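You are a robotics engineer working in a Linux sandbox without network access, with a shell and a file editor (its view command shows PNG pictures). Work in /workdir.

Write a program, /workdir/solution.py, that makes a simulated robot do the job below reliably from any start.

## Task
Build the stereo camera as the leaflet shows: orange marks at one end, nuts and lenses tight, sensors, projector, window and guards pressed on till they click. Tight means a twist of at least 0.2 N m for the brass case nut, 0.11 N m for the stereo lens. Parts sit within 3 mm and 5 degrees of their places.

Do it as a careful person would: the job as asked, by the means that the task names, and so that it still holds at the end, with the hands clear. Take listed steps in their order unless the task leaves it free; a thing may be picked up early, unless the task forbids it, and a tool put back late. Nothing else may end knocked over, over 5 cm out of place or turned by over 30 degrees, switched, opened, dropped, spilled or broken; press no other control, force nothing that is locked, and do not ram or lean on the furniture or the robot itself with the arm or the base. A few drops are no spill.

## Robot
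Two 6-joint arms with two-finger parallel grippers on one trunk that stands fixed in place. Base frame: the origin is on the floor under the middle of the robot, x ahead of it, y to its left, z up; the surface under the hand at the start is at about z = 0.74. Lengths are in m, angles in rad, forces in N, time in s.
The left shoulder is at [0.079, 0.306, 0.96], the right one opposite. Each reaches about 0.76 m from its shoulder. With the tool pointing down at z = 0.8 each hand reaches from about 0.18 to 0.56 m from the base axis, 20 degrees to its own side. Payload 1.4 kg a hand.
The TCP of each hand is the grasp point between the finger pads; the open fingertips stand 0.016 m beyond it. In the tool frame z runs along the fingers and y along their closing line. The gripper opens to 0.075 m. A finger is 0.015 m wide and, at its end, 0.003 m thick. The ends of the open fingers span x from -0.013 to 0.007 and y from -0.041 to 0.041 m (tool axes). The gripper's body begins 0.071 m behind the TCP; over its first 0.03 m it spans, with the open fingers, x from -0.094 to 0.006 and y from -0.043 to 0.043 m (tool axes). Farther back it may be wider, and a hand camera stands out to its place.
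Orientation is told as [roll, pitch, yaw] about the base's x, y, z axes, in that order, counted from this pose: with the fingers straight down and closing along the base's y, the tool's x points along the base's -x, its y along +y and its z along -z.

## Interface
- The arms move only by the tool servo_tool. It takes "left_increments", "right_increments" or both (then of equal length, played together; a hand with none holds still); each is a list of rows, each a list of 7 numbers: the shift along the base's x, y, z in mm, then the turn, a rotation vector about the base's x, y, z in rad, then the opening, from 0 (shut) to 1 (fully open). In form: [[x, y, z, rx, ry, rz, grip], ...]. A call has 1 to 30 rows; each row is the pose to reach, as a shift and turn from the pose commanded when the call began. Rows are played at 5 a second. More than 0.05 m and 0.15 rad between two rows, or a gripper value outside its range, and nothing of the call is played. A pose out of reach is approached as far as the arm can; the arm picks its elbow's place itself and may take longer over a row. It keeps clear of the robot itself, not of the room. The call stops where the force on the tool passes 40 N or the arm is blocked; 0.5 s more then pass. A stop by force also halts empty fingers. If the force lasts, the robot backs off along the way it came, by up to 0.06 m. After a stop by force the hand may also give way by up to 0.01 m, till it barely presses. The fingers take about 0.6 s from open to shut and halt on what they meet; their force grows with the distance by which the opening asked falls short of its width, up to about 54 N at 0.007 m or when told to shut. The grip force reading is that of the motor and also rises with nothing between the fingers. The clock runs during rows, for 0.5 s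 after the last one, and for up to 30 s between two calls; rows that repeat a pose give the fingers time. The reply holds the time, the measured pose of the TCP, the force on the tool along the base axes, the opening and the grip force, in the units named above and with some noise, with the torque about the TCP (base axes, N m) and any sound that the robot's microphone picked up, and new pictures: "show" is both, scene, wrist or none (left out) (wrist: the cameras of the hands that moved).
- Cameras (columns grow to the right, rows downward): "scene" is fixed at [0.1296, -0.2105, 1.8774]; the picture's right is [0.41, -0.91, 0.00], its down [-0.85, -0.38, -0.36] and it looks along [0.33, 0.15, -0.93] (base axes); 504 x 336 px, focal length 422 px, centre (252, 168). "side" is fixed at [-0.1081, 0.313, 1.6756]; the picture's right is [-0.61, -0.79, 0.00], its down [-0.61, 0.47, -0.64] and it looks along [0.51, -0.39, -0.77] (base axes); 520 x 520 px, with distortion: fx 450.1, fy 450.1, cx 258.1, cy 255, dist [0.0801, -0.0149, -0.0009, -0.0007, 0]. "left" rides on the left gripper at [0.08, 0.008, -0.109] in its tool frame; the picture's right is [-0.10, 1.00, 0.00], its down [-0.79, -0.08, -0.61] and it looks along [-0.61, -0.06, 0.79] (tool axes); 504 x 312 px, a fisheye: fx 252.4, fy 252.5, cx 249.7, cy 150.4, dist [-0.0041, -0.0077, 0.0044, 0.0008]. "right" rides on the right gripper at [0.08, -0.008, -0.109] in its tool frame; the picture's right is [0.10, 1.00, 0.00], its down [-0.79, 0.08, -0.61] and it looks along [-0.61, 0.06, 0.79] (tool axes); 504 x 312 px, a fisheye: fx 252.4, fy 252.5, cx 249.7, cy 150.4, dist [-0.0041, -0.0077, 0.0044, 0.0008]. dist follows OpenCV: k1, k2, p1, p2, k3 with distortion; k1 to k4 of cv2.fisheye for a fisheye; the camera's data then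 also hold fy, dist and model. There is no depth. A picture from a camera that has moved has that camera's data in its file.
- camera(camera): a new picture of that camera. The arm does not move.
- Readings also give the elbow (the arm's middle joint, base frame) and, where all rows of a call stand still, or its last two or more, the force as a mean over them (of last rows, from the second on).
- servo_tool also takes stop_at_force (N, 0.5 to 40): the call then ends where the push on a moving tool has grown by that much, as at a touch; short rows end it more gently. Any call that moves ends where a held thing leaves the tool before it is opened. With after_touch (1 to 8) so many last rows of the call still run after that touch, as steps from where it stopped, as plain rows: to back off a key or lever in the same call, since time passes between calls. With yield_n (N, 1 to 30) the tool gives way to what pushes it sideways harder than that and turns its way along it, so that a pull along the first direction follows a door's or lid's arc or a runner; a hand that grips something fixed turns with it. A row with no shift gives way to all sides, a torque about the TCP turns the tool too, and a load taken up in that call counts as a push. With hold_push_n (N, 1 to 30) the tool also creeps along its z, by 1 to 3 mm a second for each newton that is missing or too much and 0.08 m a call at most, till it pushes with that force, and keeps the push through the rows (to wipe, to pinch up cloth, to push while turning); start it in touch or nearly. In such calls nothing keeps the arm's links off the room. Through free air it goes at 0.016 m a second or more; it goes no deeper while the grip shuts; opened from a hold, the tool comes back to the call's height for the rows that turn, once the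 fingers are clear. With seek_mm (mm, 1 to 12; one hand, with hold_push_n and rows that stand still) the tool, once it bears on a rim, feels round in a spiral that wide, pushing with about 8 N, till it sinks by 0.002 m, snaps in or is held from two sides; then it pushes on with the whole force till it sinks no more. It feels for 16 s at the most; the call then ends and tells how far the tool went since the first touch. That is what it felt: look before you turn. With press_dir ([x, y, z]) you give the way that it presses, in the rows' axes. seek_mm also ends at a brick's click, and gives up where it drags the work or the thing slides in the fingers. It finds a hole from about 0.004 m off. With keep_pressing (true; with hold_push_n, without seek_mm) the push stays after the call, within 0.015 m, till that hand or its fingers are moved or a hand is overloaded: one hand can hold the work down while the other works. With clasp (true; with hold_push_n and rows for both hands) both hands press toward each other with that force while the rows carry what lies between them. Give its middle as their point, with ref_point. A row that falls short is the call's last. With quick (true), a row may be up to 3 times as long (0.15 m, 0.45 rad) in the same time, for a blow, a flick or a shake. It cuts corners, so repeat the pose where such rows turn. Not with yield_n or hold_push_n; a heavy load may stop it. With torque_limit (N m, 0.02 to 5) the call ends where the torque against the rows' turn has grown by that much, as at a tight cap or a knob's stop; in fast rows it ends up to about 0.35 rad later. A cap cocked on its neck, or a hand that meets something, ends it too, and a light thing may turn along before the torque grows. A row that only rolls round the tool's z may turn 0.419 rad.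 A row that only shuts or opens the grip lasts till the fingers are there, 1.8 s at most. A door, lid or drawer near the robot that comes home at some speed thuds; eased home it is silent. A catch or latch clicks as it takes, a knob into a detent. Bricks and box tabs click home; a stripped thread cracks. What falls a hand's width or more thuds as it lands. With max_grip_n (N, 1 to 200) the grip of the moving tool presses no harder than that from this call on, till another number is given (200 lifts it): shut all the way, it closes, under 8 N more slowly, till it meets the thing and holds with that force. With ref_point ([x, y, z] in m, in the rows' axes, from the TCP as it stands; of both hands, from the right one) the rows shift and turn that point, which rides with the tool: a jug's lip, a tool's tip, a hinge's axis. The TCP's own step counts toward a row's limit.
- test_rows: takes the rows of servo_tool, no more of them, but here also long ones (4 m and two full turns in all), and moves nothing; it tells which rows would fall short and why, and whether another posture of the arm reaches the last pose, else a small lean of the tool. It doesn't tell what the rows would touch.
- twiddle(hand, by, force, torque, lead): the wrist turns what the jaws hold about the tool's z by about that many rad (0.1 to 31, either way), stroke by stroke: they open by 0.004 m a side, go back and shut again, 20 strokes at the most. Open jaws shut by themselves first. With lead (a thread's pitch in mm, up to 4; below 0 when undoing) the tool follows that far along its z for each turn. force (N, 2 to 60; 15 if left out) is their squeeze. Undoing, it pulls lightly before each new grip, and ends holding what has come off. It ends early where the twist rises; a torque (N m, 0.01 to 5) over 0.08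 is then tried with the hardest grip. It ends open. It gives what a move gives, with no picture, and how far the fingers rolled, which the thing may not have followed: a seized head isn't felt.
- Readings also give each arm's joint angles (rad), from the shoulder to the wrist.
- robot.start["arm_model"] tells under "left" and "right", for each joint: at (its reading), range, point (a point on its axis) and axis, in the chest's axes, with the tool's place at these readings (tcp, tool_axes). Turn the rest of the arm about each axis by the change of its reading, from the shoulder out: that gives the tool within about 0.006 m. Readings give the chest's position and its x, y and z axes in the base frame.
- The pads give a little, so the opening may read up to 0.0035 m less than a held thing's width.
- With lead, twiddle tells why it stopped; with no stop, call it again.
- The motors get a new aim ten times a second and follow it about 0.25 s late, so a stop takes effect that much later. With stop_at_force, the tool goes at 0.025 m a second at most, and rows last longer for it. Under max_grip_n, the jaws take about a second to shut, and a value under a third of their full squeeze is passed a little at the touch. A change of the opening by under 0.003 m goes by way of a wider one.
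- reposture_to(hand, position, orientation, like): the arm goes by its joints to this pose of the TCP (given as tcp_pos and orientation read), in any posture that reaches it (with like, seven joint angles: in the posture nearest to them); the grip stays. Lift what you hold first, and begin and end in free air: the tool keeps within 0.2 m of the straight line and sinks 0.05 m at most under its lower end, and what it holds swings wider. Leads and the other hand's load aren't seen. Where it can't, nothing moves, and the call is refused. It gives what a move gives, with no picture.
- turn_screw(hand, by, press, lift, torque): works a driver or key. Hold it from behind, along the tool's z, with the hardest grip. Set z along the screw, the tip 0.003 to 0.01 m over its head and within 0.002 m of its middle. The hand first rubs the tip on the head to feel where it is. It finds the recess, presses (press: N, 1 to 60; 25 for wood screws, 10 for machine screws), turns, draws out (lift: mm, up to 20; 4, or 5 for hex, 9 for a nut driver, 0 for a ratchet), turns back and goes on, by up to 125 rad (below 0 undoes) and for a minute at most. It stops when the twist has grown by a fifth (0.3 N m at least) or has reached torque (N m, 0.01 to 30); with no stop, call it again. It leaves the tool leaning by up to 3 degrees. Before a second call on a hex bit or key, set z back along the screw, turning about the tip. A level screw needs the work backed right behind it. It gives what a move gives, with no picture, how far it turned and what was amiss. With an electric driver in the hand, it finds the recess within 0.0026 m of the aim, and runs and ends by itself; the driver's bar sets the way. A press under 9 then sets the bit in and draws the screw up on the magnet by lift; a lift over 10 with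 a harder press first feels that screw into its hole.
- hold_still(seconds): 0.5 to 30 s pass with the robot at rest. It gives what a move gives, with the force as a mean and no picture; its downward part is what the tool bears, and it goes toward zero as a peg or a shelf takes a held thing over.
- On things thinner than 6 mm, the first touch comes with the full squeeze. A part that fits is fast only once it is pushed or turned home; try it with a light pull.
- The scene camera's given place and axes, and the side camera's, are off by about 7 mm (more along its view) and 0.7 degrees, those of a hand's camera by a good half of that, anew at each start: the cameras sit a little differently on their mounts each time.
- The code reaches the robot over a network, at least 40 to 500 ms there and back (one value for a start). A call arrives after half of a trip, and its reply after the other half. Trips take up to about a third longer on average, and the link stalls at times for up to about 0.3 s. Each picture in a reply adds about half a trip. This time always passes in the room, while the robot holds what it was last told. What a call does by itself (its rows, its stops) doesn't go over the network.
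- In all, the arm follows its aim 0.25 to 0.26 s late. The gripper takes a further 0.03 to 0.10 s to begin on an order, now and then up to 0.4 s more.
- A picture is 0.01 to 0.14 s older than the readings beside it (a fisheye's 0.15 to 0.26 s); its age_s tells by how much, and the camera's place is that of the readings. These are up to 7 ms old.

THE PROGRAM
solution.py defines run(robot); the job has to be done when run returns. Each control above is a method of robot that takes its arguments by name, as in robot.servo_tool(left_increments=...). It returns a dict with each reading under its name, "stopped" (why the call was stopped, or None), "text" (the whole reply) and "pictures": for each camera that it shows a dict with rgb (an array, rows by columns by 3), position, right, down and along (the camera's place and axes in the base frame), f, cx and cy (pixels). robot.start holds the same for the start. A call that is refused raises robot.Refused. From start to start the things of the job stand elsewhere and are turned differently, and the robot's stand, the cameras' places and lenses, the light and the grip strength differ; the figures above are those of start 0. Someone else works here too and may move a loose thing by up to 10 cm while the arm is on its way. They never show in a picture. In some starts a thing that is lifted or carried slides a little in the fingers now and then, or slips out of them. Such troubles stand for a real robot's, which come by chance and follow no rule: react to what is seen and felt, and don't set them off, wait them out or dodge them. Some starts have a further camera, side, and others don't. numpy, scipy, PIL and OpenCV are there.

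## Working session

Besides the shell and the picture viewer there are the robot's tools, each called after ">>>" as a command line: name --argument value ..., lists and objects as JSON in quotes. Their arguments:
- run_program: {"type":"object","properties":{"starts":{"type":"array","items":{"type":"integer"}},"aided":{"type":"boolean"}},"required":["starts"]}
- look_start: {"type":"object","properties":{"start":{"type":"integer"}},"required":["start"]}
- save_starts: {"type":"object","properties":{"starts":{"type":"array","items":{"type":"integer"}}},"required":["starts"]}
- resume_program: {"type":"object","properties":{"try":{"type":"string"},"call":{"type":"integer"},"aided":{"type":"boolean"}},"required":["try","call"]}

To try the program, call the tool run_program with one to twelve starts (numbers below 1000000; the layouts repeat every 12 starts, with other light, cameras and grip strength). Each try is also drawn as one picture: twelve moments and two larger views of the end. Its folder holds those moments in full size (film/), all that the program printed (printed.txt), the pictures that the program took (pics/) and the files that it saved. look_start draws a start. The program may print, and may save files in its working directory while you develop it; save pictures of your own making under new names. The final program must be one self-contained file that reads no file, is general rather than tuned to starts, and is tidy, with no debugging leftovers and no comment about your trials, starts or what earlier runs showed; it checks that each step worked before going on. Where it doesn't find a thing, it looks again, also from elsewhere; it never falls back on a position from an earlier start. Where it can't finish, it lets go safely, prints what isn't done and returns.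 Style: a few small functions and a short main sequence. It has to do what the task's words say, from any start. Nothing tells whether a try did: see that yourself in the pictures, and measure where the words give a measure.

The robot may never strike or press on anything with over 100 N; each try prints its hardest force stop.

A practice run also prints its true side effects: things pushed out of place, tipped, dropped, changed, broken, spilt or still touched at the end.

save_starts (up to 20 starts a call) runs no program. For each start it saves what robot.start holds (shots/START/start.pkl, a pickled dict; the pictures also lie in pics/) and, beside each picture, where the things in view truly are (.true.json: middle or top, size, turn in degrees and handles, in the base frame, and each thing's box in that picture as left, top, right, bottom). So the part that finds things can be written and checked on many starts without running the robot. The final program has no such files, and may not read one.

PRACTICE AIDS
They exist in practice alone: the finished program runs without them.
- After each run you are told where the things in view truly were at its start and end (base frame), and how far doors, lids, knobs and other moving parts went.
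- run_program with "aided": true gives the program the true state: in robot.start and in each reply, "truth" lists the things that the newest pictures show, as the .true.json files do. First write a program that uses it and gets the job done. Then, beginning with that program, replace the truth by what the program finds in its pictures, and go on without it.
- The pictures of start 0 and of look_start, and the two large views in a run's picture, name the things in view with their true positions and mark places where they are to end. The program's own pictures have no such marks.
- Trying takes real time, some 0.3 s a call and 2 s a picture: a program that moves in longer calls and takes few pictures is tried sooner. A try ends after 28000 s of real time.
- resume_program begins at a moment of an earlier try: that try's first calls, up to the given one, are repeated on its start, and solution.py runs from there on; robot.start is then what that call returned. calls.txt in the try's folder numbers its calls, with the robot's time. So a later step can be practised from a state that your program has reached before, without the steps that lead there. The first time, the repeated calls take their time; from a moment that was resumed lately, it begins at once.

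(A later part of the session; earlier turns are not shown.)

```bash
cd /workdir; cat dev/src/e_find.py dev/src/f_plan.py
```

```text
# ---------------------------------------------------------------- finding things anew

WORK_AREA = np.array([[0.16, -0.66], [0.82, 0.66]])
LEAST_QUALITY = {"plate": 0.4, "shell": 0.5, "board": 0.5, "sensor": 0.75, "projector": 0.65, "spacer": 0.42, "nut": 0.5,
                 "window": 0.75, "lens": 0.78, "guard": 0.55}
Sighting = collections.namedtuple("Sighting", "quality kind pose")


def restings(fallen):
    """The ways in which small things can rest; only those of the given kinds may have fallen over."""
    for kind, model in MODELS.items():
        for quarters in range(0 if kind in LONG_KINDS else 1 if kind not in fallen else 2 if kind == "spacer" else 3):
            yaws = range(0, 360, 15) if quarters == 1 else [0, 22, 45, 67] if kind == "sensor" else [0]
            yield from ((kind, model.resting(quarters, math.radians(yaw))) for yaw in yaws)


def correlate(image, template):
    return cv2.matchTemplate(image.astype(np.float32), template.astype(np.float32), cv2.TM_CCORR)


def explained(seen, valid, drawn, least_shown):
    """For each place of a drawing on an image, which share of the image's difference from the table it explains."""
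    weight = (drawn ** 2).sum(-1)
    around = cv2.dilate((weight > 0).astype(np.uint8), np.ones((9, 9)))
    drawn = cv2.GaussianBlur(drawn, (0, 0), 0.8)
    shown = correlate(valid, (drawn ** 2).sum(-1))
    agreement = np.maximum(correlate(seen, drawn), 0)
    gain = np.clip(agreement / (np.abs(shown) + 1), 0.8, 1.25)
    share = gain * (2 * agreement - gain * shown) / (correlate((seen ** 2).sum(-1), around) + 0.02 * weight.sum() + 1)
    return np.where(correlate(valid, weight) > least_shown * weight.sum(), share, -1)


class TableView:
    """A picture as its difference from the bare table, with the light evened out."""

    def __init__(self, picture):
        self.picture, self.camera, self.valid = picture, picture.camera.pose, picture.hidden == 0
        rows, columns = picture.hidden.shape
        self.rays = picture.rays(np.stack(np.meshgrid(np.arange(columns), np.arange(rows)), -1)) @ self.camera[:3, :3].T
        spots = self.spots(self.rays, 0)
        self.near = ((spots > WORK_AREA[0]) & (spots < WORK_AREA[1])).all(-1) & (self.rays[..., 2] < -0.55) & self.valid
        rgb = cv2.GaussianBlur(picture.rgb.astype(np.float32), (0, 0), 0.6) + 1
        table = np.median(rgb[self.near], axis=0) if self.near.any() else np.array(TABLE_GREY)
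        for tolerance, blur in ((0.3, 30), (0.2, 15), (0.12, 10)):
            alike = (np.abs(rgb / table - 1).max(-1, keepdims=True) < tolerance) * np.ones(3, np.float32)
            table = (cv2.GaussianBlur(rgb * alike, (0, 0), blur) + 0.01 * table) / (cv2.GaussianBlur(alike, (0, 0), blur) + 0.01)
        self.seen = (np.minimum(rgb / table, 1.35) - 1) * TABLE_GREY * self.valid[..., None]

    def spots(self, rays, height):
        """Where rays meet the level plane at this height over the table."""
        return self.camera[:2, 3] + rays[..., :2] * (TABLE_Z + height - self.camera[2, 3]) / np.minimum(rays[..., 2:], -1e-6)

    def pixels(self, T, points):
        return self.picture.project(apply(inverse(self.camera) @ T, points))

    def share_shown(self, model, T):
        pixels = self.pixels(T, model.outline)
        x, y = pixels[self.picture.shows(pixels)].round().astype(int).T
        return (self.near & self.valid)[y, x].sum() / len(pixels)

    def leave_out(self, model, T):
        mask = np.zeros(self.valid.shape, np.uint8)
        cv2.fillConvexPoly(mask, cv2.convexHull(self.pixels(T, model.outline).round().astype(np.int32)), 1)
        self.valid &= cv2.dilate(mask, np.ones((5, 5))) == 0
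        self.seen[~self.valid] = 0

    def fit_small(self, kind, resting, pixel, reach):
        """The best place near a pixel for a small thing, which rests as given over the table's origin."""
        model = MODELS[kind]
        middle = model.middle_at(resting)
        T = shifted(resting, np.r_[self.spots(self.rays[pixel[::-1]], middle[2]) - middle[:2], TABLE_Z])
        outline = self.pixels(T, model.outline)
        (x0, y0), (x1, y1) = (outline.min(0) - 4).astype(int), (outline.max(0) + 6).astype(int)
        rays = self.picture.rays(np.stack(np.meshgrid(np.arange(x0, x1), np.arange(y0, y1)), -1)) @ self.camera[:3, :3].T
        _, shape, on_side, colour = model.cast(apply(inverse(T), self.camera[:3, 3]), rays.reshape(-1, 3) @ T[:3, :3])
        light = np.where(on_side, 1.3, 0.7) if abs(T[2, 2]) < 0.5 else 1
        drawn = colour * np.where(shape < 0, 1, light)[:, None] - TABLE_GREY
        crop = np.float32([[1, 0, reach - x0], [0, 1, reach - y0]]), (x1 - x0 + 2 * reach, y1 - y0 + 2 * reach)
        seen, valid = (cv2.warpAffine(image.astype(np.float32), *crop) for image in (self.seen, self.valid))
        shares = explained(seen, valid, drawn.reshape(rays.shape), 0.85)
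        y, x = np.array(np.unravel_index(shares.argmax(), shares.shape)) - reach
        moved = self.spots(self.picture.rays([pixel, np.add(pixel, [x, y])]) @ self.camera[:3, :3].T, middle[2])
        return Sighting(shares.max(), kind, shifted(T, np.r_[moved[1] - moved[0], 0]))

    def small_sightings(self, fallen):
        """For each spot that stands out from its surroundings, the small thing that fits there best."""
        strength = np.linalg.norm(self.seen, axis=2).astype(np.float32)
        size = 0.01 * self.picture.focal[0] / (self.camera[2, 3] - TABLE_Z)
        spot = cv2.GaussianBlur(strength, (0, 0), 0.6 * size) - cv2.GaussianBlur(strength, (0, 0), 1.8 * size)
        peaks = (spot == cv2.dilate(spot, np.ones((int(2 * size) | 1,) * 2))) & (spot > 5) & self.near & self.valid
        return [max((self.fit_small(*resting, (x, y), int(1.5 * size)) for resting in restings(fallen)), key=lambda s: s.quality)
                for y, x in np.argwhere(peaks)]

    def long_sighting(self, kind, step=0.004):
        """The best place and turn for a long thing, sought in the picture as seen from straight above."""
        model, spots = MODELS[kind], self.spots(self.rays[self.near], 0)
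        half = int(model.radius / step) + 5
        grid = np.stack(np.meshgrid(*map(np.arange, spots.min(0) - half * step, spots.max(0) + half * step, [step] * 2), indexing="ij"), -1)
        top = upright(UP * (TABLE_Z + model.heights[model.half[:, 0] > 0.1, 1].max()))
        pixels = self.pixels(top, np.dstack([grid, np.zeros(grid.shape[:2])])).astype(np.float32)
        valid = cv2.remap((self.near & self.valid).astype(np.float32), pixels, None, cv2.INTER_NEAREST)
        seen = cv2.remap(self.seen.astype(np.float32), pixels, None, cv2.INTER_LINEAR) * valid[..., None]
        rays = np.stack(np.meshgrid(*[np.arange(-half, half + 1) * step] * 2, [-5], indexing="ij"), -1).reshape(-1, 3)
        drawn = (model.cast(5 * UP, rays)[3] - TABLE_GREY).reshape(2 * half + 1, -1, 3)
        sightings = []
        for yaw in range(0, 360, 6):
            turned = cv2.warpAffine(drawn, cv2.getRotationMatrix2D((half, half), yaw, 1), drawn.shape[:2])
            shares = explained(seen, valid, turned, 0.75)
            place = grid[half:, half:][np.unravel_index(shares.argmax(), shares.shape)]
            sightings.append(Sighting(shares.max(), kind, upright([*place, TABLE_Z], math.radians(yaw))))
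        return max(sightings, key=lambda sighting: sighting.quality)

    def shows_mark(self, model, T):
        """Whether the orange mark is seen where it should be, which tells the thing's two ends apart."""
        mark = (model.colour == ORANGE).all(1).argmax()
        pixels = self.pixels(T, [[model.middle[mark, 0], y * MM, model.heights[mark, 1]] for y in range(-16, 17, 4)])
        x, y = pixels[self.picture.shows(pixels)].round().astype(int).T
        return (self.seen[y, x, 0] - self.seen[y, x, 2] > 80).sum() > 3

    def confirm(self, sighting):
        """The match of the sighted thing's edges, or None where the picture doesn't bear the sighting out."""
        model, long = MODELS[sighting.kind], sighting.kind in LONG_KINDS
        if sighting.quality < LEAST_QUALITY[sighting.kind]:
            return None
        match = Match(self.picture, lambda at: visible_edges(self.picture, model, at, []), inverse(self.camera) @ sighting.pose,
                      spread([6, 6, 10], 40) if long else spread(2, 30) + on_table(0, 100, sighting.pose))
        return match if match.score > 0.72 and (not long or self.shows_mark(model, self.camera @ match.T)) else None


# ---------------------------------------------------------------- choosing grips

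TILTS = np.radians([8, 15, 22, 29, 36, 43, 49])
FALLEN_TILTS = np.radians([-131, -41, 22, 49, 112, 139, 202, -68])  # against the thing's own axis
ANY_WAY = range(0, 360, 10)
HOVER = 0.058  # clears every part that stands on the table, and every seat's studs
Carry = collections.namedtuple("Carry", "merit thing arm grip taking leaving")


class Grip:
    """Where a thing is held: at x along it, by this width, with the fingertips so high over its foot and the pads so far
    ahead of its axis (mm, degrees). Some grips hide the seat from the hand's camera; they only serve to move the thing."""

    def __init__(self, x, width, tips, yaws, drawback=0.0, hides_seat=False, ahead=0):
        self.x, self.width, self.tips, self.ahead, self.yaws = x * MM, width * MM, tips * MM, ahead * MM, np.radians(yaws)
        self.drawback, self.hides_seat = drawback, hides_seat

    def tool(self, yaw, tilt):
        """Tool poses in the thing's frame."""
        T = tool_pose([self.x, 0, self.tips], yaw, tilt)
        rise = (FINGER[4, 0] - PAD[0]) * np.sin(tilt) + (FINGER[4, 2] - PAD[2]) * np.cos(tilt)
        return shifted(T, np.multiply.outer(rise, UP) + self.ahead * np.cross(T[..., :3, 1], UP) - T[..., :3, :3] @ PAD)


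class FallenGrip(Grip):
    """A grip near a small thing's middle that keeps the fingertips off the table however the thing rests."""

    def __init__(self, kind):
        usual, model = GRIPS[kind][0], MODELS[kind]
        super().__init__(0, usual.width / MM, 0, np.degrees(usual.yaws))
        self.middle, self.room = UP * model.height / 2, np.r_[model.extent, model.height / 2] - 2.5 * MM

    def tool(self, yaw, tilt):
        tips = apply(tool_pose([0, 0, 0], 0, tilt), FINGER[4:7:2] - PAD)
        x, _, z = self.middle + np.clip(0, -self.room - tips.min(0), self.room - tips.max(0))
        T = tool_pose(np.stack([x * np.cos(yaw), x * np.sin(yaw), z + 0 * yaw], -1), yaw, tilt)
        return shifted(T, -T[..., :3, :3] @ PAD)


GRIPS = {
    "board": [*[Grip(e * SINK_X, 15.6, 5, [yaw]) for e in ENDS for yaw in (90, 270)],
              *[Grip(e * SINK_X, 28, 5, [yaw], hides_seat=True) for e in ENDS for yaw in (0, 180)]],
    "shell": [*[Grip(x, 56, 9, [yaw], 0.12 * bool(x)) for x in (-30, 0, 30) for yaw in (0, 180)],
              *[Grip(e * LENS_X, 34.8, 31.5, [yaw], 0.3, hides_seat=True) for e in ENDS for yaw in (70, 90, 110, 250, 270, 290)]],
    "sensor": [Grip(0, 28, 3.5, [0, 90, 180, 270])],
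    "projector": [Grip(0, 28.6, 8, ANY_WAY, ahead=3)],
    "spacer": [Grip(0, 14, 6, ANY_WAY)],
    "nut": [Grip(0, 24, 3.5, ANY_WAY)],
    "window": [Grip(0, 28, 7, ANY_WAY)],
    "lens": [Grip(0, 29.6, 15, ANY_WAY)],
    "guard": [Grip(0, 42, 22, ANY_WAY)],
}
TRUNK = Model(box(0, 0, 135, 420, 90, 260, BLACK), box(0, 0, 110, 110, -700, 700, BLACK))
WALL = Model(box(720, 0, 100, 600, -700, 700, WHITE))  # at the bench's right end, in the plate's frame


def hand_points(opening):
    """Points over the surface of the fingers, the gripper's body and the camera, in the tool frame."""
    depths = np.array([16, 13, 10, 8, 6, 4, 2, 0, -2, -4, -8, -14, -28, -45, -60]) * MM
    thickness = np.interp(-depths, np.array([-16, -5.4, 10.7, 32.8, 58]) * MM, np.array([2.6, 4.7, 7.5, 16.5, 29]) * MM)
    finger = [[x, y, z] for z, thick in zip(depths, thickness) for x in np.linspace(z - 20 * MM, 6.7 * MM, 3 + (z < -0.01))
              for y in (0, thick)]
    body = list(itertools.product([-0.094, -0.044, 0.01], [-0.045, 0, 0.045], [-0.071, -0.11, -0.15]))
    camera = [[x, y, z] for x, z in ((0.04, -0.12), (0.068, -0.116), (0.09, -0.099), (0.107, -0.121)) for y in (-0.022, 0, 0.022)]
    return np.vstack([*on_both_fingers(np.array(finger), opening), body, camera])


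def carried(points, T):
    return points @ np.swapaxes(T[..., :3, :3], -1, -2) + T[..., None, :3, 3]


def clearance(points, T, things):
    """For one or many poses, how near the points that ride on them come to the things, the wall and the trunk."""
    world = carried(points, T)
    room = np.full(world.shape[:-1], 0.05)
    fixed = [(TRUNK, upright(UP * TABLE_Z))] + [(WALL, thing.pose) for thing in things if thing.kind == "plate"]
    for model, place in fixed + [(thing.model, thing.pose) for thing in things]:
        local = (world - place[:3, 3]) @ place[:3, :3]
        near = (np.abs(local[..., :2]) < model.extent + 0.02).all(-1) & (local[..., 2] < model.height + 0.02)
        room[near] = np.minimum(room[near], model.distance(local[near]))
    return room.min(-1)


def roomy_opening(T, width, least_play, things):
    """An opening with as much play round this width as the neighbours leave room for."""
    plays = np.array([16, 13, 10, 7, 4]) * MM
    return width + next((play for play in plays if clearance(hand_points(width + play), T, things) > min(3 * MM, play / 3)), least_play)


def ease(arm, T, bend=0.5):
    """How well the arm reaches poses: 1 or more at ease, below 0 not at all."""
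    joints = arm.joints_for(T)
    spare = (np.minimum(joints - JOINT_LOW, JOINT_HIGH - joints) - JOINT_MARGIN).min(-1)
    return np.minimum(spare / 0.1, (joints[..., 2] - bend) / 0.5)


def merit(arm, T, opening, things, hover=HOVER):
    """How good poses are to pick or place at, and to come down to from above."""
    value = np.full(T.shape[:-2], -9.0)
    level = (np.abs(T[..., 2, 1]) < 0.15) & (T[..., 2, 2] < -0.55) & (T[..., 2, 0] < 0.7)
    T = T[level]
    worth = np.minimum(np.minimum(ease(arm, T), 2 * ease(arm, shifted(T, UP * hover), 0.4)), 1)
    good = worth > 0
    if good.any():
        points = hand_points(opening)
        room = np.minimum(clearance(points, T[good], things), clearance(points, shifted(T[good], UP * hover), []))
        worth[good] = np.minimum(worth[good], np.minimum(room / (3 * MM), 0.8 + room / 0.075))
    for mishap in arm.mishaps:
        worth -= 0.25 * np.exp(-(((T - mishap)[:, :2, 3] / 0.04) ** 2).sum(1) - 2 * ((T - mishap)[:, :3, :3] ** 2).sum((1, 2)))
    joints = arm.joints_for(T)
    value[level] = worth - 0.1 * (joints[:, 4] - math.pi / 2) ** 2 - 0.03 * joints[:, 5] ** 2
    return value


class Holds:
    """All the ways to hold a thing: by either arm, with each grip, at each tilt."""

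    def __init__(self, arms, thing, obstacles):
        self.thing, self.obstacles = thing, obstacles
        grips, tilts = ([FallenGrip(thing.kind)], FALLEN_TILTS) if thing.quarters else (GRIPS[thing.kind], TILTS)
        self.ways = list(itertools.product(arms, grips, tilts))
        self.first, self.taking = self.rate(thing.pose[None], 10 * MM, obstacles)

    def rate(self, places, play, obstacles, swing=0.0, hover=HOVER):
        """For each way and each place of the thing, the best merit and the tool's pose on the thing that has it."""
        values, tools = [], []
        for arm, grip, tilt in self.ways:
            turned = grip.tool(grip.yaws, tilt)
            value = merit(arm, places[:, None] @ turned, grip.width + play, obstacles, hover)
            for turn in swing * np.array([-1, -0.5, 0.5, 1]) if swing else ():
                there = merit(arm, places[:, None] @ grip.tool(grip.yaws + turn, tilt), grip.width, obstacles)
                value = np.minimum(value, np.maximum(there + 0.5, np.minimum(value / 2, 0.4) if abs(turn) > 0.5 else -9))
                value -= 0.1 * swing * (there < 0.6)
            values.append(value.max(1) - 0.3 * (tilt - 0.35) ** 2 * (self.thing.quarters == 0) - grip.drawback)
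            tools.append(turned[value.argmax(1)])
        return np.array(values), np.array(tools)

    def rate_place(self, place):
        return self.rate(place[None], 3 * MM, self.obstacles)

    def rate_seat(self, seat):
        values, tools = self.rate(seat.pose[None], 3 * MM, self.obstacles, max(seat.step.turns), seat.hover)
        return values - [[9 * grip.hides_seat] for _, grip, _ in self.ways], tools

    def carry(self, last, leaving):
        """The best way to take the thing to a place that has been rated."""
        value = np.minimum(self.first, last)[:, 0]
        best = np.argmax(value + 0.2 * np.maximum(self.first, last)[:, 0])
        return Carry(value[best], self.thing, *self.ways[best][:2], self.taking[best, 0], leaving[best, 0])

    def detour(self, places):
        return 0.15 * np.linalg.norm(places[:, :3, 3] - self.thing.position, axis=1)

    def stopover(self, places, last):
        """Of the places, the best one to set the thing down and take it anew on the way to a rated place, with its merit."""
        for obstacles in ([], self.obstacles):
            between = self.rate(places, 12 * MM, obstacles)[0]
            there, onward = np.minimum(self.first, between).max(0), np.minimum(between, last).max(0)
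            value = np.minimum(there, onward)
            order = np.argsort(self.detour(places) - value - 0.2 * np.maximum(there, onward) - 0.1 * between.max(0))[:60]
            places = places[order]
        return value[order[0]], places[0]


def widest_stroke(arms, kind, position, obstacles):
    """The arm, tilt and range of yaws that turn a round thing farthest in one stroke. A bent arm is steadier."""
    grip, strokes = GRIPS[kind][0], []
    for arm, tilt, bend in itertools.product(arms, TILTS, (0.5, 0.75)):
        yaws = bearing(arm.hand, position) + np.radians(np.arange(-110, 111, 5))
        tools = shifted(grip.tool(yaws, tilt), position)
        good = ((ease(arm, tools, bend) > 0.4) & (ease(arm, shifted(tools, UP * (MODELS[kind].height - grip.tips + 0.012))) > 0)
                & (clearance(hand_points(grip.width + 9 * MM), tools, obstacles) > 2.2 * MM))
        runs = [yaws[list(run)] for usable, run in itertools.groupby(range(len(yaws)), good.__getitem__) if usable]
        runs = [run[max(0, len(run) - 34) // 2:][:34] for run in runs if len(run) > 4]
        strokes += [(np.ptp(run) + 4 * bend - 0.6 * abs(tilt - 0.3) - 0.3 * len(arm.mishaps), arm, tilt, run[-1], run[0]) for run in runs]
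    if not strokes:
        raise Trouble(f"there is no room to turn the {kind}")
    return max(strokes, key=lambda stroke: stroke[0])[1:]
```

```bash
cd /workdir; cat dev/src/g_cell.py
```

```text
# ---------------------------------------------------------------- the two arms at the table

COUNTS = {"plate": 1, "board": 1, "sensor": 2, "projector": 1, "spacer": 2, "shell": 1, "nut": 2, "lens": 2, "window": 1, "guard": 2}
# Stances of the left hand from which its camera sees its half of the table; the right hand's are mirrored.
VIEWS = np.array([
    [0.50, 0.20, 0.95, -0.4, 0.2], [0.45, 0.14, 0.92, 1.2, -0.15], [0.40, 0.30, 0.95, 0.0, 0.0], [0.40, 0.40, 0.95, -1.2, -0.15],
    [0.25, 0.30, 0.95, 0.0, -0.15], [0.40, 0.30, 0.95, 0.8, 0.0], [0.50, 0.30, 0.95, 0.8, 0.2], [0.50, 0.40, 0.98, 0.8, 0.3],
    [0.45, 0.07, 0.92, 1.2, -0.3], [0.50, 0.14, 0.95, -1.2, 0.3], [0.50, 0.30, 0.95, -0.8, 0.2], [0.45, 0.40, 0.92, -1.2, -0.15]])
PLATE_VIEWS = np.array([[-0.06, 0.06, 0.19, -0.2, 0.1], [-0.12, 0.1, 0.15, -0.6, 0.3], [-0.03, 0.03, 0.12, -0.2, 0.4]])  # from the plate
PARKED = np.array([0.26, 0.42, 0.92, 0.5, 0.1])
LEAFLET_GAP, LEAFLET_LEAN = 0.115, 0.4  # the leaflet leans back from at least this far behind the plate
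BENCH = np.array([[-0.225, -0.48], [LEAFLET_GAP, 0.52]])  # the room for parts, from the plate


def mirrored(arm, stance):
    return pose_of(stance * np.array([1, SIDE[arm.hand], 1, SIDE[arm.hand], 1]))


def gently(rows):
    """The share of a way that is done after each row, where it is to be started and stopped gently."""
    count = np.arange(1, math.ceil(rows) + 3)
    pace = np.minimum(1, 0.35 * np.minimum(count, count[::-1]))
    return np.cumsum(pace) / pace.sum()


def paced(stances, speed):
    """Tool poses along a line of stances, a row apart."""
    stances = np.array(stances)
    steps = np.diff(stances, axis=0)
    rows = np.maximum(np.linalg.norm(steps[:, :3], axis=1) * 5 / speed, np.linalg.norm(steps[:, 3:], axis=1) * 1.8 / speed)
    marks = np.r_[0, np.cumsum(rows + 1e-6)]
    return pose_of(np.stack([np.interp(gently(marks[-1]) * marks[-1], marks, column) for column in stances.T], -1))


def raised(arm, stance, level):
    """The stance at this height or its own, tilted or drawn in toward the shoulder as far as that takes."""
    stance = np.r_[stance[:2], max(stance[2], level), stance[3:]]
    inward = np.r_[shoulder(arm.hand)[:2] - stance[:2], 0, 0, 0]
    tries = stance + np.vstack([np.outer(np.arange(0, 0.5, 0.05), np.eye(5)[4]), np.outer(np.arange(0, 0.3, 0.01), inward)])
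    return tries[np.argmax(ease(arm, pose_of(tries), 0.42) > 0)]


class Cell:
    """The arms, the things on the table and what is believed about them."""

    def __init__(self, robot):
        self.belief, self.things, self.picture = Belief(), [], None
        self.arms = [Arm(robot, self.belief, hand) for hand in SIDE]
        self.busy, self.fallen = self.arms[0], set()  # the arm that moved last, and the kinds of which one may have fallen over

    def the(self, kind):
        return next((thing for thing in self.things if thing.kind == kind), None)

    def loose(self, kind):
        return [thing for thing in self.things if thing.kind == kind and thing.parent is None]

    def others(self, *left_out):
        return [thing for thing in self.things if thing not in left_out]

    def forget(self, thing):
        if thing in self.things:
            self.things.remove(thing)
            self.belief.remove(thing)

    def admit(self, sighting, match):
        place = slid(sighting.pose, match.picture.camera.pose @ match.T)
        thing = Thing(self.belief, sighting.kind, None, place, on_table(50, 300, place))
        self.things = sorted(self.things + [thing], key=lambda t: -t.model.radius)
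        believe(match, thing)
        return thing

    def look(self, arm, reach=0.25):
        """Updates the belief from the hand camera. Returns for each thing in view how well it shows."""
        self.picture, found = arm.picture(), {}
        self.picture.hide_fingers(arm.width)
        near = [thing for thing in self.things if np.linalg.norm(thing.position - arm.camera.position) < reach + thing.model.radius]
        for _ in range(2):
            for thing in near:
                if not found.get(thing):
                    found[thing] = recognise(self.picture, thing, self.things)
            standing = [found[thing] for thing in near if thing is not arm.held and found[thing] is not None]
            if any(standing) or not standing:
                break
            arm.doubt()
        return found

    def scan_long(self, arm):
        """Looks, and also takes in long things that lie in new places."""
        found = self.look(arm, 0.56)
        for kind in LONG_KINDS:
            known = self.the(kind)
            if known is None or known.parent is None and found.get(known) == 0:
                view = TableView(self.picture)
                sighting = view.long_sighting(kind)
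                match = view.confirm(sighting)
                if match and known and kind == "plate":
                    believe(match, known)
                    found = self.look(arm, 0.56)
                elif match:
                    self.forget(known)
                    found[self.admit(sighting, match)] = match.score
        return found

    def scan(self, arm):
        """The same for all things; small ones that have gone are forgotten."""
        found, view, taken = self.scan_long(arm), TableView(self.picture), []
        loose = [thing for thing in self.things if thing.parent is None and thing.kind not in LONG_KINDS]
        for thing in self.others(*loose):
            if thing.parent is not None or thing.kind == "plate" or found.get(thing):
                view.leave_out(thing.model, thing.pose)
        gone = {thing for thing in loose if found.get(thing) == 0 and view.share_shown(thing.model, thing.pose) == 1}
        for sighting in sorted(view.small_sightings(self.fallen), key=lambda s: -s.quality):
            place = MODELS[sighting.kind].middle_at(sighting.pose)
            match = all(np.linalg.norm(place - other) > 0.022 for other in taken) and view.confirm(sighting)
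            if match:
                taken.append(place)
                there = {thing for thing in loose if np.linalg.norm(thing.model.middle_at(thing.pose) - place) < 0.022}
                same = {thing for thing in there if thing.kind == sighting.kind and found.get(thing) != 0
                        and (thing.pose[:3, 2] @ sighting.pose[:3, 2] > 0.7 or (found.get(thing) or 0) > match.score)}
                gone |= there - same
                if not same:
                    found[self.admit(sighting, match)] = match.score
        for thing in gone:
            self.forget(thing)
        return found

    def survey(self, enough, scan):
        """Goes over the table with both hand cameras, a few views at a time, until enough is found."""
        for first, arm in itertools.product(range(0, len(VIEWS), 4), self.arms):
            for view in VIEWS[first:first + 4]:
                if enough():
                    return
                self.view_from(arm, mirrored(arm, view), scan)

    def view_from(self, arm, goal, scan):
        arm.opening = FULL_OPENING
        self.visit(arm, pose_of(raised(arm, stance_of(arm.hand, goal), 0)))
        if not arm.calibrated:
            arm.calibrate_camera()
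        return scan(arm)

    def get_bearings(self):
        """Finds the plate, learns on it where the two hands truly are, and then finds the parts."""
        for arm in sorted(self.arms, key=lambda arm: -SIDE[arm.hand] * arm.pose[1, 3]):
            arm.calibrate_camera()
            self.park(arm)
        self.survey(lambda: self.the("plate"), self.scan_long)
        if not self.the("plate"):
            raise Trouble("the base plate isn't to be seen")
        for arm, view in itertools.product(self.arms, PLATE_VIEWS):
            self.view_from(arm, shifted(mirrored(arm, view), self.the("plate").position), self.scan_long)
        self.survey(lambda: all(len(self.loose(kind)) >= count for kind, count in COUNTS.items()), self.scan)

    def far_limit(self, heights):
        """How far ahead of the robot something may be at these heights without nearing the leaflet."""
        plate = self.the("plate")
        return (plate.position[0] if plate else 1) + LEAFLET_GAP + LEAFLET_LEAN * (heights - TABLE_Z)

    def free_places(self, thing, yaws, quarters=0, step=0.02):
        """Poses to set a thing down in, on the bench round the plate and clear of the other things."""
        low, high = self.the("plate").position[:2] + BENCH
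        turned = [thing.model.resting(quarters, yaw) for yaw in np.radians(yaws)]
        places = np.array([shifted(T, [x, y, TABLE_Z]) for x, y, T in itertools.product(*map(np.arange, low, high, [step] * 2), turned)])
        corners = carried(np.c_[CORNERS * thing.model.extent, np.zeros(4)], places)[..., :2]
        places = places[((corners > low) & (corners < high)).all((1, 2))]
        return places[clearance(thing.model.footprint, places, self.others(thing)) > 0.015]

    def route(self, arm, goal):
        """Stances that lead to a pose by the lowest way that is clear, going across only between the trunk and the leaflet."""
        start, end = stance_of(arm.hand, arm.pose), stance_of(arm.hand, goal)
        load = apply(arm.held.local, arm.held.model.outline) if arm.held else FINGER[4:5]
        points, obstacles, routes = np.vstack([hand_points(arm.opening), load]), self.others(arm.held), []
        both = pose_of(np.array([start, end]))
        hanging = carried(load, both) - both[:, None, :3, 3]
        drop, sweep = -hanging[..., 2].min(), np.linalg.norm(hanging[..., :2], axis=2).max()
        needed = min(0.025 if sweep > 0.1 else 0.015, 0.8 * clearance(points, both, obstacles).min())
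        for level, near_limit in itertools.product(np.arange(TABLE_Z + HOVER + drop, 1.0, 0.015), (0, 0.33)):
            over = [raised(arm, stance, level) for stance in (start, end)]
            front = [np.r_[np.clip(stance[0], near_limit, self.far_limit(stance[2] - drop) - sweep), stance[1:]] for stance in over]
            stances = [start, over[0], *front, over[1], end]
            poses = paced(stances, 0.04)
            routes.append((min(clearance(points, poses, obstacles).min() - needed, (ease(arm, poses, 0.5).min() + 0.3) / 20, 0), stances))
            if routes[-1][0] == 0:
                break
        return max(routes, key=lambda route: route[0])[1]

    def travel(self, arm, goal, **options):
        self.busy = arm
        for _ in range(3):
            if arm.adrift:
                arm.nudge(np.r_[UP * 0.045, 0, 0, 0], speed=0.1)
                arm.find_command()
            arm.follow([*paced(self.route(arm, goal), 0.12 if arm.held else 0.18)[:-1], goal], **options)
            if not arm.adrift and np.linalg.norm(arm.pose[:3, 3] - goal[:3, 3]) < 0.03:
                return
            arm.adrift = True
        raise Trouble(f"the {arm.hand} arm doesn't get where it should")

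    def park(self, arm):
        if np.linalg.norm(arm.pose[:3, 3] - mirrored(arm, PARKED)[:3, 3]) > 0.04:
            self.travel(arm, mirrored(arm, PARKED), rest=1)

    def visit(self, arm, goal):
        """Brings the hand to rest at a pose for a picture, with the other arm out of its way."""
        for other in self.arms:
            if other is not arm:
                self.park(other)
        self.travel(arm, goal, rest=3, look=True)
```

```bash
cd /workdir; cat dev/src/h_job.py
```

```text
# ---------------------------------------------------------------- picking up and setting down

STOP_YAWS = {"board": range(0, 360, 15), "shell": range(0, 360, 15), "sensor": [0, 30, 60]}


def straddle(cell, arm, thing, tool):
    """Brings the open fingers down round a thing from above it, to the pose that tool() gives."""
    top = apply(thing.pose, thing.model.outline)[:, 2].max() - apply(tool(), FINGER)[:, 2].min()

    def over(up):
        return shifted(tool(), UP * up)

    arm.glide(over(top + 0.012), rest=3, look=True)
    if cell.look(arm).get(thing) == 0 and thing.parent is None:
        cell.forget(thing)
        raise Moved(f"the {thing.kind} is no longer where it lay")
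    arm.settle(lambda: over(top + 0.006), 1.5 * MM)
    arm.nudge(difference(arm.pose, over(0.005)))
    arm.nudge(difference(arm.pose, over(0)), rest=3, look=True)
    cell.look(arm)
    arm.settle(tool, 2 * MM, 2)
    if np.linalg.norm(apply(arm.pose, PAD) - apply(tool(), PAD)) > 7 * MM:
        raise Trouble(f"the fingers don't get round the {thing.kind}")


def pick_up(cell, carry):
    """Takes a loose thing and lifts it."""
    _, thing, arm, grip, taking, leaving = carry
    planned, arm.opening = thing.position, min(FULL_OPENING, grip.width + 16 * MM)
    cell.visit(arm, shifted(thing.pose @ taking, UP * HOVER))
    if not cell.scan(arm).get(thing) or thing not in cell.things:
        cell.forget(thing)
        raise Moved(f"the {thing.kind} is no longer where it lay")
    tool, others = thing.pose @ taking, cell.others(thing)
    if np.linalg.norm(thing.position - planned) > 0.02 or clearance(hand_points(grip.width + 5 * MM), tool, others) < 0:
        raise Moved(f"the {thing.kind} doesn't lie as it seemed to")
    arm.opening = min(FULL_OPENING, roomy_opening(tool, grip.width, 4 * MM, others))
    straddle(cell, arm, thing, lambda: thing.pose @ taking)
    arm.set_opening(0, 3, max_grip_n=200)
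    if abs(arm.width + MM - grip.width) > 3 * MM:
        arm.set_opening(grip.width + 16 * MM, 2)
        cell.forget(thing)
        raise Trouble(f"the fingers didn't close on the {thing.kind}")
    arm.hold(thing, taking, leaving)
    arm.glide(shifted(arm.pose, UP * 0.04), speed=0.07, rest=3, look=True)
    cell.look(arm)


def let_go(cell, arm):
    """Opens round the held thing, which then counts as loose, and lifts the hand clear."""
    thing, opening = arm.held, roomy_opening(arm.pose, arm.held_width + MM, 2.5 * MM, cell.others(arm.held))
    arm.held = None
    arm.glide(arm.pose, speed=0.02, push=1.5, rest=1)
    thing.hand_to(None)
    arm.set_opening(opening, 3)
    if arm.width < opening - 1.2 * MM:  # the fingers press on the part's neighbours, and would lift them
        arm.set_opening(arm.width - 0.5 * MM, 3)
    arm.glide(shifted(arm.pose, UP * 0.05), rest=3, look=True)


def set_down(cell, arm, place):
    """Puts the held thing on the table."""
    thing = arm.held

    def over(up):
        return shifted(place, UP * up) @ inverse(thing.local)

    cell.visit(arm, over(HOVER))
    cell.scan(arm)
    if min(clearance(thing.model.footprint, place, cell.others(thing)) - 5 * MM,
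           clearance(hand_points(arm.width), over(0), cell.others(thing)) + MM) < 0:
        raise Moved("something lies where the part was to be set down")
    arm.glide(over(0.015), rest=3, look=True)
    cell.look(arm)
    arm.glide(over(0), speed=0.04, push=2.5, rest=3)
    let_go(cell, arm)
    thing.put(None, slid(place, thing.pose), on_table(3, 30, place))
    if cell.look(arm).get(thing) == 0:
        cell.forget(thing)
        cell.fallen.add(thing.kind)


def put_aside(cell, arm):
    """Sets the held thing down at a near free place."""
    thing = arm.held
    quarters = np.argmin([(thing.model.resting(k) @ inverse(thing.local))[2, 2] for k in range(3)]) if thing.kind in cell.fallen else 0
    for _ in range(3):
        places = cell.free_places(thing, range(0, 360, 15), quarters)
        tools = places @ inverse(thing.local)
        value = merit(arm, tools, arm.held_width + 12 * MM, cell.others(thing)) - np.linalg.norm(tools[:, :3, 3] - arm.pose[:3, 3], axis=1)
        with contextlib.suppress(Moved):
            return set_down(cell, arm, places[value.argmax()])
    raise Trouble("there is no place to set the part down")


def way_up(cell, holds):
    """Where to carry a fallen part to have it a quarter turn nearer to upright, or first to where that can be done."""
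    goals, stops = (cell.free_places(holds.thing, range(0, 360, 30) if k == 1 else [0], k, 0.05)
                    for k in holds.thing.quarters - np.array([1, 0]))
    last = holds.rate(goals, 12 * MM, holds.obstacles)[0]
    value = np.minimum(holds.first, last).max(0)
    if value.max() > 0.25:
        return goals[np.argmax(value + 0.2 * last.max(0) - holds.detour(goals))]
    return holds.stopover(stops, last.max(1, keepdims=True))[1]


def next_carry(cell, seat):
    """The best way to take a part toward its seat, and the place on the table where it has to stop, if any."""
    things = cell.loose(seat.step.kind)
    things = [thing for thing in things if seat.is_under(thing)] or [thing for thing in things if not thing.quarters] or things
    options = [Holds(cell.arms, thing, cell.others(thing)) for thing in things]
    carry, holds = max(((holds.carry(*holds.rate_seat(seat)), holds) for holds in options), key=lambda pair: pair[0].merit)
    if carry.thing.quarters:
        place = way_up(cell, holds)
    elif carry.merit < 0.3:
        value, place = holds.stopover(cell.free_places(carry.thing, STOP_YAWS.get(seat.step.kind, [0])), holds.rate_seat(seat)[0])
        place = place if value > carry.merit + 0.15 else None
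    else:
        place = None
    return (carry, None) if place is None else (holds.carry(*holds.rate_place(place)), place)


def fetch(cell, seat):
    """Gets a part into a hand that can take it to the seat, by way of stops on the table if need be."""
    kind = seat.step.kind
    for _ in range(10):
        cell.survey(lambda: cell.loose(kind), cell.scan)
        if not cell.loose(kind):
            raise Trouble(f"no {kind} is to be seen")
        carry, place = next_carry(cell, seat)
        if carry.merit < -0.3:
            cell.forget(carry.thing)
            raise Trouble(f"the {kind} is out of reach")
        try:
            pick_up(cell, carry)
            if place is None:
                return carry.arm
            set_down(cell, carry.arm, place)
        except Moved:
            cell.fallen.add(kind)
            free_hands(cell)
    raise Trouble(f"the {kind} can't be picked up")


def free_hands(cell):
    for arm in cell.arms:
        if arm.held:
            with contextlib.suppress(Slipped):
                put_aside(cell, arm)
        for thing in cell.things[:]:
            if thing.parent is arm:
                cell.forget(thing)


# ---------------------------------------------------------------- fitting a part

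# A part's seat lies at x and z on its base; on the way down the part has to pass rims this high above it (mm).
Step = collections.namedtuple("Step", "kind base x z rims turns clicks torque", defaults=([0], False, None))
WIGGLE, SWEEP = [0, -0.12, 0.12, 0], np.linspace(-0.8, 0.8, 13)
STEPS = [
    Step("board", "plate", 0, 17.3, [42.7]),
    *[Step("sensor", "board", e * LENS_X, 1.7, [5.6], [0, 0.05, -0.05, 0], True) for e in ENDS],
    Step("projector", "board", 0, 1.7, [5.6], SWEEP, True),
    *[Step("spacer", "plate", e * STUD_X, 19.3, [40.7], WIGGLE) for e in ENDS],
    Step("shell", "plate", 0, 14.3, [20]),
    *[Step("nut", "plate", e * STUD_X, 44.5, [15.5], WIGGLE, torque=0.2) for e in ENDS],
    *[Step("lens", "shell", e * LENS_X, 32.6, [5.6], WIGGLE, torque=0.11) for e in ENDS],
    Step("window", "shell", 0, 25.7, [4.8], WIGGLE, True),
    *[Step("guard", "shell", e * LENS_X, 30.5, [41, 7.5], WIGGLE, True) for e in ENDS],
]
THREAD_LENGTH = {"nut": 5.3 * MM, "lens": 3.2 * MM}
# Tries to get past a rim: how far beside the seat to aim (mm), and how hard to land (N).
LANDINGS = [(0, 0, 3), (0, 0, 4), (0, 0, 6), (1.2, 0, 4), (-1.2, 0, 4), (0, 1.2, 4), (0, -1.2, 4)]
SEAT_VIEWS = np.array([[-0.04, 0.04, 0.14, -0.2, 0.2], [-0.03, 0.05, 0.11, -0.8, 0.35]])  # from the seat


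class Seat:
    """The place of one step's part on what is built so far."""

    def __init__(self, cell, step):
        self.step, self.base, self.long = step, cell.the(step.base), step.kind in LONG_KINDS
        self.local, self.thread = upright([step.x * MM, 0, step.z * MM]), THREAD_LENGTH.get(step.kind, 0)
        self.holes = np.array([[e * STUD_X * MM, 0, 0] for e in ENDS]) * self.long
        self.hover = HOVER + 0.012 * self.long

    @property
    def pose(self):
        return self.base.pose @ self.local

    def offsets(self, thing):
        """How far the thing's holes are from their places."""
        return apply(inverse(self.pose) @ thing.pose, self.holes) - self.holes

    def height(self, thing):
        return self.offsets(thing)[:, 2].max()

    def is_under(self, thing, tolerance=0.015):
        return np.abs(self.offsets(thing)[:, :2]).max() < tolerance

    def tool(self, thing, up, turn=0.0, aside=(0, 0)):
        """Where the hand holds the thing this high over the seat."""
        return self.pose @ upright([*aside, up], turn) @ inverse(thing.local)

    def assume(self, thing, up):
        """Takes the thing to sit this high over the seat, within the play that it has there."""
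        thing.put(self.base, shifted(self.local, UP * up), spread([0.7, 0.7, 0.3], [2, 2, 6 if self.long else 30]))


def try_entry(cell, arm, seat, rim, turns, aside, push):
    """Lines the held part up just over a rim, lands it, and twists it there. Returns whether it sank in."""
    thing, goal = arm.held, lambda up: seat.tool(thing, rim + up, turns[0], aside)
    arm.glide(goal(0.008))
    arm.glide(goal(0.003), rest=3, look=True)
    cell.look(arm)
    arm.settle(lambda: goal(0.004), MM if seat.long else 0.6 * MM, 7, apply(thing.local, seat.holes))
    start = seat.offsets(thing)[:, 2].mean()
    bias = difference(arm.command_for(goal(start - rim)), arm.command) * [1, 1, 0, 1, 1, 1]

    def command(up, turn, force):
        return stepped(arm.command_for(seat.tool(thing, up, turn, aside), force), bias)

    path = [command(up, turns[0], 0) for up in np.linspace(start, rim - MM, 4)[1:]]
    path += [command(rim - MM, turns[0], force) for force in range(1, push + 1)]
    for turn in [*turns[1:], None]:
        arm.play(path + path[-1:] * 2, look=True)
        cell.look(arm)
        sunk = seat.height(thing) < max(rim - 1.8 * MM, seat.thread + 1.7 * MM)
        if sunk and seat.is_under(thing, 4 * MM) or arm.clicked or seat.thread and abs(arm.torque) > 0.3:
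            return True
        if sunk:
            break
        if turn is not None:
            bias[:2] += 0.6 * (apply(seat.pose, [*aside, 0]) - thing.position)[:2]
            path = straight(arm.command, command(rim - MM, turn, 0.8 * push), 1, 0.06)
    return False


def push_home(cell, arm, seat):
    """Slides the entered part down and presses it, harder and harder if it is to click."""
    thing, clicks = arm.held, seat.step.clicks
    turn = 0 if seat.long or thing.kind == "sensor" else yaw_of(inverse(seat.pose) @ thing.pose)
    if seat.height(thing) > seat.thread + 0.006:
        arm.glide(seat.tool(thing, seat.thread + 0.002, turn), speed=0.03)
    for push in (5, 8, 12, 16, 20) if clicks else (2.5, 5):
        arm.glide(seat.tool(thing, seat.thread, turn), speed=0.04, push=push, rest=3, look=True)
        cell.look(arm)
        if arm.adrift or (arm.clicked if clicks else seat.height(thing) < seat.thread + (3.5 if seat.long else 2.2) * MM):
            break
    if push > 3 and not arm.adrift:
        arm.glide(arm.pose, speed=0.03, push=3, rest=1)


def hover_over(cell, arm, seat):
    """Holds the part over its seat. Where it hides all that is built, the hand first looks past it."""
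    cell.visit(arm, seat.tool(arm.held, seat.hover))
    found = cell.look(arm)
    if not found.get(seat.base) and not found.get(cell.the("plate")):
        arm.glide(shifted(seat.tool(arm.held, seat.hover), [-0.06, 0, 0]), rest=3, look=True)
        cell.look(arm)
        arm.glide(seat.tool(arm.held, seat.hover), rest=2)


def insert(cell, arm, seat):
    """Brings the held part onto its seat."""
    thing, rims = arm.held, [rim * MM for rim in seat.step.rims]
    turns = [turn for turn in seat.step.turns if abs(turn) < 0.3 or ease(arm, seat.tool(thing, rims[0] + 0.008, turn)) > 0
             and clearance(hand_points(arm.held_width + 3 * MM), seat.tool(thing, 0, turn), cell.others(thing)) > 0]
    hover_over(cell, arm, seat)
    arm.clicked, misfits = False, 0
    for count, (x, y, push) in enumerate(LANDINGS):
        aside, push = np.array([x, y]) * MM * (1.6 if seat.long else 1), min(push, 4) if seat.long else push
        if arm.adrift:
            rims = [rim * MM for rim in seat.step.rims]
            hover_over(cell, arm, seat)
        while try_entry(cell, arm, seat, rims[0], turns, aside, push):
            if len(rims) > 1:
                rims.pop(0)
                continue
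            push_home(cell, arm, seat)
            if arm.clicked or not seat.step.clicks:
                return
            misfits += 1
            break
        if misfits > 1 or count > 1 and len(turns) < len(seat.step.turns):
            break
        turns.reverse()
    raise Trouble(f"the {thing.kind} doesn't go onto its seat")


def screw_down(cell, thing, seat, torque):
    """Turns a nut or lens, stroke by stroke, until it resists with this torque. Returns how far the hand turned it."""
    arm, tilt, first, last = widest_stroke(cell.arms, thing.kind, seat.pose[:3, 3], cell.others(thing))
    grip, turned = GRIPS[thing.kind][0], 0.0

    def at(yaw):
        return shifted(grip.tool(yaw, tilt), thing.position - UP * min(0, seat.height(thing)))

    arm.opening = grip.width + 9 * MM
    cell.visit(arm, shifted(at(first), UP * (thing.model.height - grip.tips + 0.015)))
    cell.look(arm)
    straddle(cell, arm, thing, lambda: at(first))
    while turned < 60:
        arm.set_opening(0, 1, max_grip_n=50 if thing.kind == "nut" else 35)
        yaws = np.linspace(first, last, 1 + math.ceil((first - last) / 0.135))
        if abs(arm.width + MM - grip.width) < 4 * MM:
            arm.follow(map(at, yaws[1:]), push=3 if turned < 5 else 1.5, rest=1, torque_limit=torque)
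        turned += first - stance_of(arm.hand, arm.pose)[3]
        thing.loosen(spread([0.1, 0.1, 1], 1))
        slipped = abs(arm.width + MM - grip.width) > 4 * MM
        if slipped or arm.adrift:
            arm.set_opening(grip.width + 9 * MM, 2, max_grip_n=200)
            if slipped:
                raise Trouble(f"the fingers didn't hold the {thing.kind}")
            return turned
        arm.glide(arm.pose)
        arm.opening = grip.width + 9 * MM
        back = [last, last, *(last + (first - last) * gently((first - last) / 0.27))]
        arm.follow(map(at, back), rest=2, quick=True, look=True, max_grip_n=200)
        cell.look(arm)
        arm.settle(lambda: at(first), 3 * MM, 2)
    raise Trouble(f"the {thing.kind} turns without getting tight")


def tighten(cell, thing, seat):
    """Screws the part down until, taken anew, it hardly yields to well over its torque."""
    for _ in range(5):
        if screw_down(cell, thing, seat, seat.step.torque + 0.1) < 0.7 and seat.height(thing) < 2.5 * MM:
            return seat.assume(thing, 0)
    raise Trouble(f"the {thing.kind} doesn't get tight")


def is_seated(cell, arm, thing, seat, least=0.0):
    """Whether the part is seen on its seat, by at least this score. In doubt, the hand looks from other sides."""
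    for view in [None] * (not seat.long) + list(SEAT_VIEWS):
        seat.assume(thing, seat.thread)
        found = cell.look(arm) if view is None else cell.view_from(arm, shifted(mirrored(arm, view), seat.pose[:3, 3]), cell.look)
        if (found.get(thing) or 0) > least and np.abs(seat.offsets(thing) - UP * seat.thread).max() < 2.5 * MM:
            seat.assume(thing, seat.thread)
            return True
    thing.hand_to(None)
    if (found.get(thing) or 0) <= least:
        cell.forget(thing)
    return False


def place_part(cell, seat):
    """Fetches a part and leaves it on its seat."""
    arm = fetch(cell, seat)
    thing, least = arm.held, 0.0
    try:
        insert(cell, arm, seat)
        let_go(cell, arm)
    except Slipped:
        if not seat.is_under(thing):
            raise
        least = 0.75
    if not is_seated(cell, arm, thing, seat, least):
        raise Trouble(f"the {thing.kind} doesn't sit on its seat")
    if seat.step.clicks and not arm.clicked:
        thing.hand_to(None)
        raise Trouble(f"the {thing.kind} hasn't clicked")
    thing.fast = True
    return thing


def persist(cell, kind, action, *arguments):
    """Does something, and after a mishap begins it anew with empty hands, in another way if there is one."""
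    for arm in cell.arms:
        arm.mishaps.clear()
    for tries_left in range(5, -1, -1):
        try:
            free_hands(cell)
            return action(cell, *arguments)
        except Trouble as trouble:
            cell.fallen.add(kind)
            if not isinstance(trouble, Slipped):
                cell.busy.mishaps.append(cell.busy.pose)
            if not tries_left:
                raise


def fit(cell, step):
    """Carries out one step of the leaflet."""
    seat = Seat(cell, step)
    thing = persist(cell, step.kind, place_part, seat)
    if step.torque:
        persist(cell, step.kind, tighten, thing, seat)


def run(robot):
    cell, steps = Cell(robot), list(STEPS)
    try:
        persist(cell, "plate", Cell.get_bearings)
        while steps:
            fit(cell, steps[0])
            steps.pop(0)
    except (Trouble, robot.Refused) as trouble:
        print(f"Stopped, as {trouble}. Not fitted: {', '.join(step.kind for step in steps)}.")
    with contextlib.suppress(Trouble, robot.Refused):
        free_hands(cell)
        for arm in cell.arms:
            cell.park(arm)
```

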